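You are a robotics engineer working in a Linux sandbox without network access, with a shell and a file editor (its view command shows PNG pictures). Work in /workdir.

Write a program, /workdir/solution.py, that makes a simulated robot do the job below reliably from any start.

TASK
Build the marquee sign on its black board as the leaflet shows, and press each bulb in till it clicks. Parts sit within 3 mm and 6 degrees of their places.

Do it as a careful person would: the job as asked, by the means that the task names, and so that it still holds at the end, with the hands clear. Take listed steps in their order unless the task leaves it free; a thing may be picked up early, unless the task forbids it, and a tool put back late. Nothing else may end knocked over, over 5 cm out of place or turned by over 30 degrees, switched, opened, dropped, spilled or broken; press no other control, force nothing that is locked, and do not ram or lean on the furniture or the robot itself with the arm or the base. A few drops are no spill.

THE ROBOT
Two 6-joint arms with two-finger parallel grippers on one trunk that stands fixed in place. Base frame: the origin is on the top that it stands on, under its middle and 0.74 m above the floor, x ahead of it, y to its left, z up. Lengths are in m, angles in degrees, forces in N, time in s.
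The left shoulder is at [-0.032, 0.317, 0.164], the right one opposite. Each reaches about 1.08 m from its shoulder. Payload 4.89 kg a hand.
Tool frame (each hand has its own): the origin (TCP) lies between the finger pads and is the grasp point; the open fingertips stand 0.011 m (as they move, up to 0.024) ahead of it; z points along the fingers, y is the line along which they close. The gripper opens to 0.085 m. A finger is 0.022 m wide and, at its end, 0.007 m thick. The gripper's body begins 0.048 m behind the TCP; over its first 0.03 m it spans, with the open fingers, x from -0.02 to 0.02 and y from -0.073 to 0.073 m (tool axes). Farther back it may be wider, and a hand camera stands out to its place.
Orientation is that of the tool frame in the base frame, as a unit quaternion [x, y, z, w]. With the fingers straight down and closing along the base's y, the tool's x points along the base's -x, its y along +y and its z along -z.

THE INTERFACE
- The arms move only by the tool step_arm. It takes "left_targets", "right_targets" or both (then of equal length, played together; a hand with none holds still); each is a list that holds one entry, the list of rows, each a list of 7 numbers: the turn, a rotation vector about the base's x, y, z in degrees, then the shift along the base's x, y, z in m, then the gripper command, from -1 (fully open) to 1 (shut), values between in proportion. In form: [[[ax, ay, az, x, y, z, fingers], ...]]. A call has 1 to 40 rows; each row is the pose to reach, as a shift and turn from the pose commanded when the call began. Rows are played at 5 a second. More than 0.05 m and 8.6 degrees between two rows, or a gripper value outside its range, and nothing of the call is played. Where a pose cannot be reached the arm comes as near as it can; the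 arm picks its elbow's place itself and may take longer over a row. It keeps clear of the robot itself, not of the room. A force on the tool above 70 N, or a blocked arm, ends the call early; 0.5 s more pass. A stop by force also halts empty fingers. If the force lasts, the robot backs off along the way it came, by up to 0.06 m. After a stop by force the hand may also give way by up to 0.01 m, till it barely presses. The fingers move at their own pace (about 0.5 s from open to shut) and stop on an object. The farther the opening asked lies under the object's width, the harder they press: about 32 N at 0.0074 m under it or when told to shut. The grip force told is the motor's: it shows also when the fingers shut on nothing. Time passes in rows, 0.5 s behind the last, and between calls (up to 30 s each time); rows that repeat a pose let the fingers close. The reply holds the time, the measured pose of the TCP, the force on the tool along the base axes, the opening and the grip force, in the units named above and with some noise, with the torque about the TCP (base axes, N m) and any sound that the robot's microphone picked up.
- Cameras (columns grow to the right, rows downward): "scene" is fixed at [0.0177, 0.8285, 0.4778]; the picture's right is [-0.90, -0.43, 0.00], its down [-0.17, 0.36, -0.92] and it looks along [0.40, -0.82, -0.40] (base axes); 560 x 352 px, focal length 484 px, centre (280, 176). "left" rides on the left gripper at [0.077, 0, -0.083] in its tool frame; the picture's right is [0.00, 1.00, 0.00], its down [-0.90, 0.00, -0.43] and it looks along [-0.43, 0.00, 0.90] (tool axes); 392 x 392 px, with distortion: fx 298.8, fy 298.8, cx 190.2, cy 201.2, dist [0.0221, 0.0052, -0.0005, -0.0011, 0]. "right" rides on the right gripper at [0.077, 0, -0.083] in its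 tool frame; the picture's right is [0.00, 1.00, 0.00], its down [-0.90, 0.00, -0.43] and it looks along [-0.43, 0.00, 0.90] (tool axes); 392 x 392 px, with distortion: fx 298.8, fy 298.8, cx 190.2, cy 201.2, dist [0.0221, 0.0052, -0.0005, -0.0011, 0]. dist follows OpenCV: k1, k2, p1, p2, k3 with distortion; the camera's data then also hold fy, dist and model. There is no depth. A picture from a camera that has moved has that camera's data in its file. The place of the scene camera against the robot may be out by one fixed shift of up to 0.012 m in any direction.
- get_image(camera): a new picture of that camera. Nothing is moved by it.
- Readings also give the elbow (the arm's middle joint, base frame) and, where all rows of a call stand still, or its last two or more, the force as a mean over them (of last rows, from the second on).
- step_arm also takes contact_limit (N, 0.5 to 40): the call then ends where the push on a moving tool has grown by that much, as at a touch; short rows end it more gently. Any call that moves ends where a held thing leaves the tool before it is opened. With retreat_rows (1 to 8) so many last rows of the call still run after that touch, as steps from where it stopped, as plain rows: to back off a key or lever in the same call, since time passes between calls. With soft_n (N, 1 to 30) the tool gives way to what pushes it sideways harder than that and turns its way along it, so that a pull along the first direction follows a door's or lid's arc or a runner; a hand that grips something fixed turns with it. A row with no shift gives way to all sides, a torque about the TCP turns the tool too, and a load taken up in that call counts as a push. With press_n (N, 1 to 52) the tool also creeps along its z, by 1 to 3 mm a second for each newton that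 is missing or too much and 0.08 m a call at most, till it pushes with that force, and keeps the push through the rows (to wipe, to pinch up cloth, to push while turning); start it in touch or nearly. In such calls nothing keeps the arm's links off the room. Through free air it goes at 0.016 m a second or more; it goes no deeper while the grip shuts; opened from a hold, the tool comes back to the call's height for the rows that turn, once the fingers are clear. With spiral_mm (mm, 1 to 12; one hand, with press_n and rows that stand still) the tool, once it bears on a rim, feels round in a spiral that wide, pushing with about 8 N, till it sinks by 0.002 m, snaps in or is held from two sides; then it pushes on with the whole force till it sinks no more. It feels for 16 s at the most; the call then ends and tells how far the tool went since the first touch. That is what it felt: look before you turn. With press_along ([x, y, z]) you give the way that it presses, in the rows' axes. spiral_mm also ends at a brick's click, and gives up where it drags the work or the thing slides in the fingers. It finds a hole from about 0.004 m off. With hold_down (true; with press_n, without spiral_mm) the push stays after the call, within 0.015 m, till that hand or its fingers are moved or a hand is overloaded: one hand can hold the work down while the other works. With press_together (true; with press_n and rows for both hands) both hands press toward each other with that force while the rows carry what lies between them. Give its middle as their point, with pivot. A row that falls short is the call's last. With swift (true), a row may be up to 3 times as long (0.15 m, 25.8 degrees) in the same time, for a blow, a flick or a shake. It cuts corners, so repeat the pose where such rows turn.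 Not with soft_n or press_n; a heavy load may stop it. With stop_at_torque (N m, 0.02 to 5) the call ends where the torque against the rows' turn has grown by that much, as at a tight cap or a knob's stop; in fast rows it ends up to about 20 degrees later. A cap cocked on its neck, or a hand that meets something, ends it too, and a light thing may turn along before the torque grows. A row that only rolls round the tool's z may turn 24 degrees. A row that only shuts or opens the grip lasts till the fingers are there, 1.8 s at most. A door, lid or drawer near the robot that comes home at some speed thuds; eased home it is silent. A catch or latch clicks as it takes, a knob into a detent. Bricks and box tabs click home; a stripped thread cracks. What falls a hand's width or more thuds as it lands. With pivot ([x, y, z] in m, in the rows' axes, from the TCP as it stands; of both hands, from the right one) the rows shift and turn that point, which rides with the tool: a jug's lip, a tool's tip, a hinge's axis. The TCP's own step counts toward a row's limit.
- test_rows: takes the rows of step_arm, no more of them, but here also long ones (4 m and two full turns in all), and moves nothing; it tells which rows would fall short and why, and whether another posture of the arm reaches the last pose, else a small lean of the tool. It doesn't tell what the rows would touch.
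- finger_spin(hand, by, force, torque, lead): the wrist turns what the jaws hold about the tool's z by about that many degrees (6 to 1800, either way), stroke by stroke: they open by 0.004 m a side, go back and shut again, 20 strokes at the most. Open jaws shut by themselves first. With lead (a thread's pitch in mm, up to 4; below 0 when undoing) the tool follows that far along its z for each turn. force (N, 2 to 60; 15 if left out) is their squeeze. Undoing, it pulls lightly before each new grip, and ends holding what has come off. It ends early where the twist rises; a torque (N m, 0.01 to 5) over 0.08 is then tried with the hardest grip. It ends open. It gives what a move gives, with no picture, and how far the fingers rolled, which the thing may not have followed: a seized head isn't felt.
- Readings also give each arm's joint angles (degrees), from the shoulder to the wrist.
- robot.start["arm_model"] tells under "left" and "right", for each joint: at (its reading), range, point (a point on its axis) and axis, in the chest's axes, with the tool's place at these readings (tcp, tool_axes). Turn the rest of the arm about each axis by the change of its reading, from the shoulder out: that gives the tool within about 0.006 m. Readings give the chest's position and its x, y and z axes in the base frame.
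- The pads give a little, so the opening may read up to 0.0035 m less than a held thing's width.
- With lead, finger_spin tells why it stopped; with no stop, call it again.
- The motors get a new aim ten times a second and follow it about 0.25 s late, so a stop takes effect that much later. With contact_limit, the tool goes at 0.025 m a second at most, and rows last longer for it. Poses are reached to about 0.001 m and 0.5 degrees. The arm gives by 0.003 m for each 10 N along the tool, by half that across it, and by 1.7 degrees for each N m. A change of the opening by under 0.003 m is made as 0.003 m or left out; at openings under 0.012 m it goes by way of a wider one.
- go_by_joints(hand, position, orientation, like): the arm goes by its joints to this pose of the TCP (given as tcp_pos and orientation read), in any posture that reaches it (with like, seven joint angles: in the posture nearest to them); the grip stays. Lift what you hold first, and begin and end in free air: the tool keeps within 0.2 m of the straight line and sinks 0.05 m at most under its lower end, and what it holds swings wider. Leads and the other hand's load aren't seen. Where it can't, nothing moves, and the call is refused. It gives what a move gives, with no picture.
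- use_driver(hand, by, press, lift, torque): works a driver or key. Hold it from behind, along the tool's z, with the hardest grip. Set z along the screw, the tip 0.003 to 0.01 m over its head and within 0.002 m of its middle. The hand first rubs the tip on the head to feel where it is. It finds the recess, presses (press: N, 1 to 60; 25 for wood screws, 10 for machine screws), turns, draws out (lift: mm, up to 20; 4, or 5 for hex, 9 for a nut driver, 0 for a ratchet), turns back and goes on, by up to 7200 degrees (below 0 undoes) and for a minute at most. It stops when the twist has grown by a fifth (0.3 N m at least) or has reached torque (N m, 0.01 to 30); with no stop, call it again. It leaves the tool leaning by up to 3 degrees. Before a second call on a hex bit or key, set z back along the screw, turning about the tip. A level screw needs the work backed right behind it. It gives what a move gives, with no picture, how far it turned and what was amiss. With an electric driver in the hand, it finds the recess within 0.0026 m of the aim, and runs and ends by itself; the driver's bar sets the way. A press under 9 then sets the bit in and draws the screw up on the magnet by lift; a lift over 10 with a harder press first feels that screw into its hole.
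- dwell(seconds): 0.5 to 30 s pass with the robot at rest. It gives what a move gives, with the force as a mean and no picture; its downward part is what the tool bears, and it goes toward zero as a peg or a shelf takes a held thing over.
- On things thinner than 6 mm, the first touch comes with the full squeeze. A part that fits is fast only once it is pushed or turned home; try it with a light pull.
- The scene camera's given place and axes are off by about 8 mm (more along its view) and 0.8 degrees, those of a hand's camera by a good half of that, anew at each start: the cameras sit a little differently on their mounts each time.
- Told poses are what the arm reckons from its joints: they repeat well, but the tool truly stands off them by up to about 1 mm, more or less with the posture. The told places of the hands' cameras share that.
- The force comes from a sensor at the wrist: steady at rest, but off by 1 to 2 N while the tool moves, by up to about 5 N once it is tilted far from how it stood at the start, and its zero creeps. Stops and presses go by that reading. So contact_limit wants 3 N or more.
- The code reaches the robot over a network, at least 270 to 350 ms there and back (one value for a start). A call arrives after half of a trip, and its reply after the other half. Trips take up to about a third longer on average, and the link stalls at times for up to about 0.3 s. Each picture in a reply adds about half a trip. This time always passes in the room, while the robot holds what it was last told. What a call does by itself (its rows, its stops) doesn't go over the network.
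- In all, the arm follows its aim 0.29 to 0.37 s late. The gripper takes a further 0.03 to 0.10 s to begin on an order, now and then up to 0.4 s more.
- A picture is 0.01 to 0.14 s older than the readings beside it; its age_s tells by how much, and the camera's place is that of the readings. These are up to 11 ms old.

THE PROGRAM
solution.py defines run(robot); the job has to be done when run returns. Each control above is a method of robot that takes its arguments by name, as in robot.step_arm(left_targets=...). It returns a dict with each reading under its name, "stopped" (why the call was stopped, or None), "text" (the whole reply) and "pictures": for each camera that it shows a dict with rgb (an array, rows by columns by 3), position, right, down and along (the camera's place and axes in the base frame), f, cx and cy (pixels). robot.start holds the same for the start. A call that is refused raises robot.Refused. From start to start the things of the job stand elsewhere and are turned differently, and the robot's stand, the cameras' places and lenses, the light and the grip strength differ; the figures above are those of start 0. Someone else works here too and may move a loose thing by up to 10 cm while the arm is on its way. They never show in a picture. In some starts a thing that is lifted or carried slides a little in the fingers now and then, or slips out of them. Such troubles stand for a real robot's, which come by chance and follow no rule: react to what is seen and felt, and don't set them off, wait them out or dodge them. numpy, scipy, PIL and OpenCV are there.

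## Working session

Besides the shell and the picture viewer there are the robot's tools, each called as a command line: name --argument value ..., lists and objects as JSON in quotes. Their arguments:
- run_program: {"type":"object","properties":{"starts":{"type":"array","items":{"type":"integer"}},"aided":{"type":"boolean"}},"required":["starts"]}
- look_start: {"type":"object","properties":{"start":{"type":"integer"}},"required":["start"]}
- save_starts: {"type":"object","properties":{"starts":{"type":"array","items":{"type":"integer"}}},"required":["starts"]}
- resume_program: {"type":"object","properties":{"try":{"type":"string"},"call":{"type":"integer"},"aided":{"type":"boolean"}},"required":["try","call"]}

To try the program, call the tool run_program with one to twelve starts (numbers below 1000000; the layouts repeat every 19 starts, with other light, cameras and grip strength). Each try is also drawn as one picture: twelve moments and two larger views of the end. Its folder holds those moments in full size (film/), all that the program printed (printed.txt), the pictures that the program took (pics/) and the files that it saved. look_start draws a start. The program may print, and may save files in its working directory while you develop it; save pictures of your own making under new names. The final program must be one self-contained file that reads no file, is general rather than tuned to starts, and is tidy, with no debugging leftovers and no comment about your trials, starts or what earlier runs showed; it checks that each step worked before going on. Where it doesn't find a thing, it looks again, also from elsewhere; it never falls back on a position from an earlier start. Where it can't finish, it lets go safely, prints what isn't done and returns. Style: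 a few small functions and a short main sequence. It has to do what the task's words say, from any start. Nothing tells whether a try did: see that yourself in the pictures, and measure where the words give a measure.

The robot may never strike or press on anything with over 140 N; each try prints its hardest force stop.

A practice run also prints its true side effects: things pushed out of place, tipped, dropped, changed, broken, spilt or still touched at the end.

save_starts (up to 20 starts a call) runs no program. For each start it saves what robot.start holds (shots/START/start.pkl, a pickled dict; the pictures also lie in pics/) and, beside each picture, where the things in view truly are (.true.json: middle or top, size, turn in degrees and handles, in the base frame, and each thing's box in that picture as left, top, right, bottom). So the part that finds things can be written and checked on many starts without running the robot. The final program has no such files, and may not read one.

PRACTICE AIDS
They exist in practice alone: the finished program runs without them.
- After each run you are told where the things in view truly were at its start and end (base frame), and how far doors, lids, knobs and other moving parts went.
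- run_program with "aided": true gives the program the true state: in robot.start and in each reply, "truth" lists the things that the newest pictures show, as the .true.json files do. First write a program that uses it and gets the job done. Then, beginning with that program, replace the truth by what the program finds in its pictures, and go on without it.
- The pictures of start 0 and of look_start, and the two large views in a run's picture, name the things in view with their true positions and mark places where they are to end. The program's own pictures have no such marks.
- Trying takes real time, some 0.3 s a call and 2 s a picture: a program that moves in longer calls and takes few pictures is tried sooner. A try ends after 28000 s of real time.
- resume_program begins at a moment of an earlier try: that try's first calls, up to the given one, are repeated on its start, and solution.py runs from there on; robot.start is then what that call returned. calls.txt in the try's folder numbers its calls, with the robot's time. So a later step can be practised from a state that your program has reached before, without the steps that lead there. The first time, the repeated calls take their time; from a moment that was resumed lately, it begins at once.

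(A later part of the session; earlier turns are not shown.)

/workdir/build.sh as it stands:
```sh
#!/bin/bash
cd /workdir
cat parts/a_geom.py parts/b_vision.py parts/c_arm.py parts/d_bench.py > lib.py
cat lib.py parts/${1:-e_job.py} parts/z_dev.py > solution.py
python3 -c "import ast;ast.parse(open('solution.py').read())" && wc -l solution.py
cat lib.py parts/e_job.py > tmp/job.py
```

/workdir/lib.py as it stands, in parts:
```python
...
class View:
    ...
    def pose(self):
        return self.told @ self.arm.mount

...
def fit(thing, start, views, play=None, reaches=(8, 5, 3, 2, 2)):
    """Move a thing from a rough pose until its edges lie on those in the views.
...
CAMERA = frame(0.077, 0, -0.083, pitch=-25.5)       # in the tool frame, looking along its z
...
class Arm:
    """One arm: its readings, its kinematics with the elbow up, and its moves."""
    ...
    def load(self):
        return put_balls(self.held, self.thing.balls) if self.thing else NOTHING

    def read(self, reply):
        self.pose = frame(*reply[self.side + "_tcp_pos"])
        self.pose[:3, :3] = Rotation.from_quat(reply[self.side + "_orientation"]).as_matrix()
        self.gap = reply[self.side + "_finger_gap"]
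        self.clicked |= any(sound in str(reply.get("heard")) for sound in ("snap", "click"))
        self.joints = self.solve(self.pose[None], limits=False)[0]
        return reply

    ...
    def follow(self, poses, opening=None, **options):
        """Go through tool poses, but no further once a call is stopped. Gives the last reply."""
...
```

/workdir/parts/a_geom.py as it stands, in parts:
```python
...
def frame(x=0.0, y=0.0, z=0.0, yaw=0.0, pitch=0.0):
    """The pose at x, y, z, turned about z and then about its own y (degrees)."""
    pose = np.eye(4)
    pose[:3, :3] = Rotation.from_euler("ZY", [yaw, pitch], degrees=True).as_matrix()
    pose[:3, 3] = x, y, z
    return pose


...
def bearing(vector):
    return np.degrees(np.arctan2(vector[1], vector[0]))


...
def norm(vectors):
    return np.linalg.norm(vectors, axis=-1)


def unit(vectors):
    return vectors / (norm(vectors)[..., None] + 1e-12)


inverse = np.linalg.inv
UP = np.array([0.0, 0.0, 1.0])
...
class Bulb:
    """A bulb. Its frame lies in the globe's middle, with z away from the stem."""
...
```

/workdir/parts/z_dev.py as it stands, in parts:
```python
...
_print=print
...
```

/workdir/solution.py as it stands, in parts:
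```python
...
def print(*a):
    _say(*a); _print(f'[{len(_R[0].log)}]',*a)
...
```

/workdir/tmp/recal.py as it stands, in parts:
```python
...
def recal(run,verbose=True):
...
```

View /workdir/tmp/v.png

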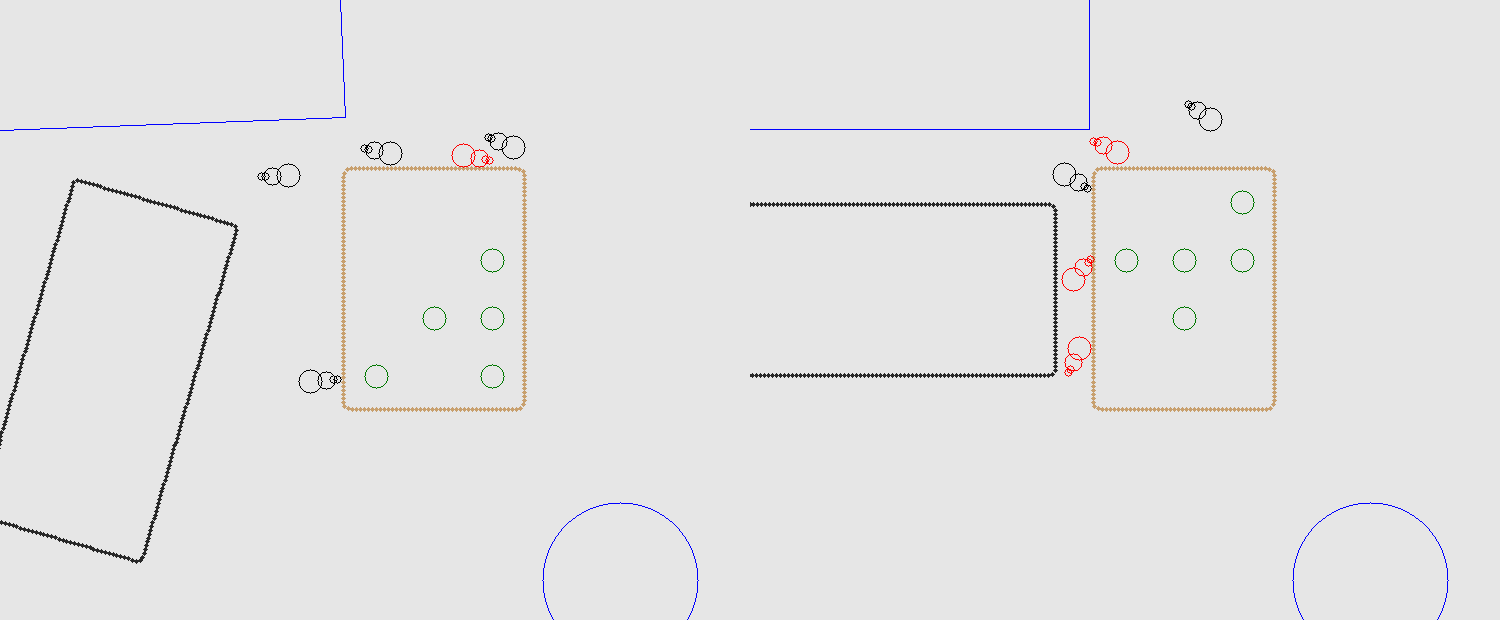

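```bash
cd /workdir && sed -n 100,106p runs/008_start11/calls.txt | cut -c1-150; cat > parts/e_test.py <<'E'
def run(robot):
    arm = Arm(robot, "right"); arm.opening = 0.0
    _print(arm.pose[:3,3])
    for f in (6, 9, 12, 15, 18, 22, 26):
        r = arm.follow([arm.pose] * 6, press_n=f, press_along=[0, 0, -1])
        _print(f, r['time'], arm.pose[:3,3], r['right_contact_force'], r.get('heard'), r['stopped'], arm.gap)
        if arm.clicked: break
    _print(r['text'][-700:])
    t = robot.test_rows(right_targets=[[[0,0,0,0,0,0.05,1],[0,0,0,-0.2,-0.5,0.0,1],[0,0,0,-0.3,-0.55,0.0,1]]])
    _print({k:v for k,v in t.items() if k!='pictures'})
E
./build.sh e_test.py
```

```text
100 270.4 s step_arm
101 270.8 s get_image
102 273.1 s step_arm
103 277.0 s step_arm
104 279.0 s step_arm
105 280.3 s step_arm
106 285.3 s step_arm
951 solution.py
```

resume_program --try "008_start11" --call 102 --aided true

```text
start 11: the program crashed; ended at 273 s after 0 calls; force stops 0; side effects: marquee bulb2 is still touched; picture: runs/009_start11/film.png
truly, at the start (base frame, m): marquee board middle [0.35, 0.02, 0.019], turned -90.0 degrees; marquee letter middle [0.426, 0.275, 0.021], turned -91.0 degrees; marquee letter middle [0.221, 0.348, 0.021], turned 8.0 degrees; marquee letter middle [0.402, 0.427, 0.021], turned -139.0 degrees; globe bulb middle [0.236, -0.142, 0.011], turned -66.0 degrees; globe bulb middle [0.264, -0.284, 0.027], turned -90.0 degrees; globe bulb middle [0.264, -0.342, 0.027], turned -90.0 degrees; globe bulb middle [0.322, -0.226, 0.027], turned -90.0 degrees; globe bulb middle [0.322, -0.284, 0.027], turned -90.0 degrees; globe bulb middle [0.322, -0.342, 0.027], turned -90.0 degrees; globe bulb middle [0.275, -0.176,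 0.011], turned 84.0 degrees; globe bulb middle [0.513, -0.249, 0.011], turned 157.0 degrees; globe bulb middle [0.302, -0.415, 0.011], turned -139.0 degrees; globe bulb middle [0.46, -0.147, 0.011], turned 76.0 degrees; globe bulb middle [0.236, -0.184, 0.011], turned -89.0 degrees; globe bulb middle [0.438, -0.342, 0.027], turned -90.0 degrees
truly, at the end (base frame, m): marquee board middle [0.35, 0.02, 0.019], turned -90.0 degrees; marquee letter middle [0.35, 0.13, 0.026], turned -90.0 degrees; marquee letter middle [0.35, 0.02, 0.026], turned -90.0 degrees; marquee letter middle [0.35, -0.09, 0.026], turned 90.0 degrees; globe bulb middle [0.236, -0.142, 0.011], turned -66.0 degrees; globe bulb middle [0.396, 0.164, 0.056], turned -31.0 degrees; globe bulb middle [0.322, -0.342, 0.027], turned -90.0 degrees; globe bulb middle [0.513, -0.249, 0.011], turned 157.0 degrees; globe bulb middle [0.302, -0.415, 0.011], turned -139.0 degrees; globe bulb middle [0.46, -0.147, 0.011], turned 76.0 degrees; globe bulb middle [0.438, -0.342, 0.027], turned -90.0 degrees; marquee parts board middle [0.35, 0.339, 0.006], turned -91.0 degrees; marquee leaflet middle [0.626, 0.024, 0.133], turned -90.0 degrees
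Traceback (most recent call last):
  File "solution.py", line 925, in <module>
    _wrap('take',lambda b,p,v:f'{p.thing.name} {p.arm.side} ease {p.ease:.4f} w {p.width:.4f} sp {p.spare} at {_p(p.thing.pose)} known {len(b.bulbs)}')
    ~~~~~^^^^^^^^^^^^^^^^^^^^^^^^^^^^^^^^^^^^^^^^^^^^^^^^^^^^^^^^^^^^^^^^^^^^^^^^^^^^^^^^^^^^^^^^^^^^^^^^^^^^^^^^^^^^^^^^^^^^^^^^^^^^^^^^^^^^^^^^^^^^^^
  File "solution.py", line 921, in _wrap
    g=globals(); f=g[name]
                   ~^^^^^^
KeyError: 'take'
```

```bash
cd /workdir && python3 - <<'E'
s=open('parts/e_test.py').read()
s=s.replace('def run(robot):\n','def run(robot):\n    _print=print\n    print(list(robot.start))\n    robot.start.setdefault("arm_model",{"right":{"point":[[0.06,-0.42,0]]}})\n')
open('parts/e_test.py','w').write(s)
E
cat lib.py parts/e_test.py > solution.py
```

```text
(no output)
```

resume_program --try "008_start11" --call 102 --aided true

```text
start 11: the program ran to its end; ended at 283 s after 5 calls; force stops 0; side effects: marquee bulb2 is still touched; picture: runs/010_start11/film.png
truly, at the start (base frame, m): marquee board middle [0.35, 0.02, 0.019], turned -90.0 degrees; marquee letter middle [0.426, 0.275, 0.021], turned -91.0 degrees; marquee letter middle [0.221, 0.348, 0.021], turned 8.0 degrees; marquee letter middle [0.402, 0.427, 0.021], turned -139.0 degrees; globe bulb middle [0.236, -0.142, 0.011], turned -66.0 degrees; globe bulb middle [0.264, -0.284, 0.027], turned -90.0 degrees; globe bulb middle [0.264, -0.342, 0.027], turned -90.0 degrees; globe bulb middle [0.322, -0.226, 0.027], turned -90.0 degrees; globe bulb middle [0.322, -0.284, 0.027], turned -90.0 degrees; globe bulb middle [0.322, -0.342, 0.027], turned -90.0 degrees; globe bulb middle [0.275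, -0.176, 0.011], turned 84.0 degrees; globe bulb middle [0.513, -0.249, 0.011], turned 157.0 degrees; globe bulb middle [0.302, -0.415, 0.011], turned -139.0 degrees; globe bulb middle [0.46, -0.147, 0.011], turned 76.0 degrees; globe bulb middle [0.236, -0.184, 0.011], turned -89.0 degrees; globe bulb middle [0.438, -0.342, 0.027], turned -90.0 degrees
truly, at the end (base frame, m): marquee board middle [0.35, 0.02, 0.019], turned -90.0 degrees; marquee letter middle [0.35, 0.13, 0.026], turned -90.0 degrees; marquee letter middle [0.35, 0.02, 0.026], turned -90.0 degrees; marquee letter middle [0.35, -0.09, 0.026], turned 90.0 degrees; globe bulb middle [0.236, -0.142, 0.011], turned -66.0 degrees; globe bulb middle [0.396, 0.164, 0.046], turned -31.0 degrees; globe bulb middle [0.322, -0.342, 0.027], turned -90.0 degrees; globe bulb middle [0.513, -0.249, 0.011], turned 157.0 degrees; globe bulb middle [0.302, -0.415, 0.011], turned -139.0 degrees; globe bulb middle [0.46, -0.147, 0.011], turned 76.0 degrees; globe bulb middle [0.438, -0.342, 0.027], turned -90.0 degrees; marquee parts board middle [0.35, 0.339, 0.006], turned -91.0 degrees; marquee leaflet middle [0.626, 0.024, 0.133], turned -90.0 degrees
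5.0]
right_elbow: [0.1731, -0.214, 0.5189]
right joints allow a turn about the tool's z of: [120.0, -230.0]
chest position: [-0.0001, -0.0, 0.1639]
chest axes: [[1.0, 0.0, 0.0002], [0.0, 1.0, 0.0001], [-0.0002, -0.0001, 1.0]]
heard: snap
{'stopped': None, 'text': "right hand would fall short: row 2, 3 (row 2: the arm would meet the robot's body; short by 0.183 m and 0.0 degrees; no clear posture reaches the last pose from here)", 'right hand would fall short': "row 2, 3 (row 2: the arm would meet the robot's body; short by 0.183 m and 0.0 degrees; no clear posture reaches the last pose from here)", 'truth': [{'name': 'marquee board', 'centre': [0.35, 0.02, 0.019], 'size': [0.35, 0.17, 0.037], 'yaw': -90.0, 'tilt': 0, 'foot_top_z': [0.0, 0.037]}, {'name': 'marquee letter', 'centre': [0.35, 0.13, 0.026], 'size': [0.095, 0.125, 0.018], 'yaw': -90.0, 'tilt': 0, 'foot_top_z': [0.017, 0.035]}, {'name': 'marquee letter', 'centre': [0.35, 0.02, 0.026], 'size': [0.095, 0.125, 0.018], 'yaw': -90.0, 'tilt': 0, 'foot_top_z': [0.017, 0.035]}, {'name': 'marquee letter', 'centre': [0.35, -0.09, 0.026], 'size': [0.095, 0.125, 0.018], 'yaw': 90.0, 'tilt': 0, 'foot_top_z': [0.017, 0.035]}, {'name': 'globe bulb', 'centre': [0.236, -0.142, 0.011], 'size': [0.026, 0.024, 0.043], 'yaw': -66.0, 'tilt': 82, 'foot_top_z': [-0.004, 0.026]}, {'name': 'globe bulb', 'centre': [0.396, 0.164, 0.046], 'size': [0.026, 0.024, 0.043], 'yaw': -31.0, 'tilt': 2, 'foot_top_z': [0.025, 0.068]}, {'name': 'globe bulb', 'centre': [0.322, -0.342, 0.027], 'size': [0.026, 0.024, 0.043], 'yaw': -90.0, 'tilt': 0, 'foot_top_z': [0.006, 0.049]}, {'name': 'globe bulb', 'centre': [0.513, -0.249, 0.011], 'size': [0.026, 0.024, 0.043], 'yaw': 157.0, 'tilt': 82, 'foot_top_z': [-0.004, 0.026]}, {'name': 'globe bulb', 'centre':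 [0.302, -0.415, 0.011], 'size': [0.026, 0.024, 0.043], 'yaw': -139.0, 'tilt': 82, 'foot_top_z': [-0.004, 0.026]}, {'name': 'globe bulb', 'centre': [0.46, -0.147, 0.011], 'size': [0.026, 0.024, 0.043], 'yaw': 76.0, 'tilt': 82, 'foot_top_z': [-0.004, 0.026]}, {'name': 'globe bulb', 'centre': [0.438, -0.342, 0.027], 'size': [0.026, 0.024, 0.043], 'yaw': -90.0, 'tilt': 0, 'foot_top_z': [0.006, 0.049]}, {'name': 'marquee parts board', 'centre': [0.35, 0.339, 0.006], 'size': [0.234, 0.289, 0.012], 'yaw': -91.0, 'tilt': 0, 'foot_top_z': [0.0, 0.012]}, {'name': 'marquee leaflet', 'centre': [0.626, 0.024, 0.133], 'size': [0.42, 0.193, 0.265], 'yaw': -90.0, 'tilt': 0, 'foot_top_z': [0.0, 0.265]}]}
```

```bash
cd /workdir && head -7 runs/010_start11/printed.txt | cut -c1-300
```

```text
['stopped', 'text', 'time', 'left_tcp_pos', 'left_orientation', 'left_contact_force', 'left_moment', 'left_finger_gap', 'left_grip_force', 'left_joint angles', 'left_elbow', 'right_tcp_pos', 'right_orientation', 'right_contact_force', 'right_moment', 'right_finger_gap', 'right_grip_force', 'right_jo
[0.3842 0.1637 0.0762]
6 275.5 [0.3841 0.1636 0.0732] [1.5, -1.0, 3.7] None None 0.0248
9 277.9 [0.3841 0.1637 0.0718] [0.9, -2.0, 8.4] None None 0.0248
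12 280.2 [0.3838 0.1639 0.0708] [0.6, -2.6, 12.6] None None 0.0248
15 282.6 [0.3841 0.1638 0.0667] [0.0, -3.1, 12.7] snap None 0.0248
-0.02, 0.0]
```

```bash
cd /workdir/tmp && cat > inhand.py <<'E'
from recal import *
for run in sys.argv[1:]:
    b,V,F=recal(run,False); byc={v.call:v for v in V}; last=-9
    for k,f in enumerate(F):
        if f[1]=='bring' and f[2]=='bulb':
            v=byc[f[0]-1]; u=Bulb(f[3]); u.upright=False; tool=v.told@inverse(CAMERA@frame(yaw=90))
            st,log=load(run); rep=[r for n,kw,r in log[:f[0]] if 'right_tcp_pos' in r][-1]; v.arm.read(rep); tool=v.arm.pose
            if f[0]>last+2: held=inverse(tool)@f[3]; held=held@frame(yaw=bearing(inverse(held)[:2,2]))
            last=f[0]
            s=unit((f[4][:3,3]-v.pose[:3,3])*(1,1,0)); l=np.cross(UP,s); A=np.array([s,l,UP]); txt=f'{v.call}'
            for play in ([0.002,0.002,0.002,0.1,0.01,1e-4],[0.004,0.002,0.004,0.1,0.15,1e-4]):
                m=fit(u,tool@held,[v],np.array(play),(16,10,6,3,2)); p=m.pose; c=p[:3,3]-0.0086*p[:3,2]
                T=[t for t in v.truth or [] if 'bulb' in t['name'] and norm(np.array(t['centre'])-c)<0.02]
                txt+=f' | sh {m.share:.2f} tilt {np.degrees(A@p[:3,2])[:2].round(1)} mv {(A@(p-tool@held)[:3,3]*1000).round(1)} err {(A@(c-T[0]["centre"])*1000).round(1)}'
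            print(txt,'true tilt',T[0]['tilt'])
E
python3 inhand.py 008_start11 008_start0
```

```text
[10, 12, 14, 16, 18]
[21, 23, 25, 27, 29]
98 | sh 0.95 tilt [ 0.3 -0.2] mv [ 0.9  0.5 -0.4] err [ 0.2  1.1 -1.1] | sh 0.95 tilt [ 0.9 -0.2] mv [ 1.   0.5 -0.5] err [ 0.2  1.1 -1.2] true tilt 1
100 | sh 0.89 tilt [0.8 0.1] mv [ 0.4  0.3 -0.1] err [-0.5  0.1 -0.1] | sh 0.91 tilt [1.4 0. ] mv [ 0.5  0.3 -0.2] err [-0.4  0.2 -0.2] true tilt 1
113 | sh 0.91 tilt [0.3 0.2] mv [-0.3  0.8  0.4] err [0.2 0.4 0. ] | sh 0.91 tilt [0.5 0.2] mv [-0.4  0.8  0.4] err [0.2 0.4 0. ] true tilt 0
115 | sh 0.81 tilt [1.3 0.1] mv [-0.   0.9  0.3] err [ 0.6  1.  -0.7] | sh 0.75 tilt [2.  0.3] mv [-0.5  0.9  0.4] err [ 0.   1.  -0.6] true tilt 1
128 | sh 0.95 tilt [ 0.1 -0.1] mv [ 0.4  0.9 -0.3] err [ 0.   0.5 -0.3] | sh 0.95 tilt [2.  0.1] mv [ 0.6  0.9 -0.3] err [-0.1  0.5 -0.4] true tilt 0
130 | sh 0.99 tilt [-0.4  0.2] mv [0.4 0.8 0.1] err [ 0.2  1.1 -0.4] | sh 0.99 tilt [1.7 0.1] mv [0.6 0.8 0. ] err [ 0.1  1.1 -0.5] true tilt 0
143 | sh 0.91 tilt [ 0.2 -0.6] mv [ 0.8  1.1 -0.4] err [ 1.1  0.4 -0.6] | sh 0.89 tilt [ 1.8 -0.4] mv [ 0.9  1.1 -0.5] err [ 1.   0.4 -0.6] true tilt 0
145 | sh 0.69 tilt [-0.7 -0.1] mv [ 1.8  1.5 -0.7] err [ 1.8  0.5 -1.1] | sh 0.70 tilt [1.9 0.2] mv [ 1.8  1.5 -0.8] err [ 1.4  0.5 -1.2] true tilt 1
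158 | sh 0.80 tilt [-0.1  0.6] mv [ 0.2  0.9 -0. ] err [ 0.4  0.6 -0.5] | sh 0.79 tilt [-1.5  0.7] mv [0.1 0.9 0. ] err [ 0.6  0.6 -0.5] true tilt 1
160 | sh 0.52 tilt [ 2.9 -0.1] mv [-0.6  0.8  0.4] err [-0.1 -0.   0.8] | sh 0.54 tilt [ 4.6 -0.3] mv [-0.7  0.8  0.4] err [-0.5 -0.   0.8] true tilt 3
173 | sh 0.83 tilt [-0.3  0.3] mv [-0.6  0.7 -0.1] err [-0.  -0.3  0.2] | sh 0.81 tilt [-2.8  0.5] mv [-0.5  0.7 -0.1] err [ 0.4 -0.3  0.2] true tilt 0
175 | sh 0.86 tilt [ 2.6 -0.1] mv [-0.1  1.1 -0.1] err [0.2 0.4 0.1] | sh 0.88 tilt [ 1.9 -0.1] mv [-0.1  1.1 -0.1] err [0.4 0.4 0.1] true tilt 3
209 | sh 0.93 tilt [ 0.  -2.8] mv [-4.   1.4  0. ] err [-0.4  1.  -0.5] | sh 0.91 tilt [-0.7 -2.8] mv [-4.6  1.4  0.2] err [-0.8  1.  -0.3] true tilt 3
211 | sh 0.84 tilt [ 1.4 -0.4] mv [-1.4  1.4 -1. ] err [ 2.   0.8 -0.9] | sh 0.83 tilt [-2.8 -0.5] mv [-2.1  1.4 -0.7] err [ 1.9  0.8 -0.6] true tilt 0
213 | sh 0.83 tilt [6.9 0.5] mv [-1.8  1.5 -0.7] err [ 1.8  0.4 -1.5] | sh 0.87 tilt [2.2 0.2] mv [-2.2  1.5 -0.6] err [ 2.2  0.4 -1.4] true tilt 5
[10, 12, 14, 16]
[19, 21, 23, 25]
88 | sh 0.92 tilt [0.1 0.1] mv [-1.1 -0.5 -0. ] err [ 1.3 -0.7 -0.6] | sh 0.92 tilt [-0.3  0.2] mv [-1.3 -0.5  0.1] err [ 1.1 -0.6 -0.6] true tilt 1
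90 | sh 0.94 tilt [0.5 0.8] mv [-2.  -0.6  0.2] err [-0.4 -1.  -0.1] | sh 0.92 tilt [0.3 0.8] mv [-2.3 -0.6  0.2] err [-0.7 -1.  -0.1] true tilt 1
103 | sh 0.83 tilt [0.1 1.2] mv [ 0.1 -0.5 -0.9] err [ 1.2 -0.3 -1.2] | sh 0.83 tilt [3.5 1.1] mv [ 1.1 -0.6 -1.4] err [ 1.6 -0.4 -1.7] true tilt 0
105 | sh 0.83 tilt [0.3 0.7] mv [-1.4 -0.7  0.3] err [-0.5 -0.4  0.3] | sh 0.83 tilt [-0.4  0.8] mv [-1.7 -0.7  0.3] err [-0.7 -0.3  0.4] true tilt 1
```

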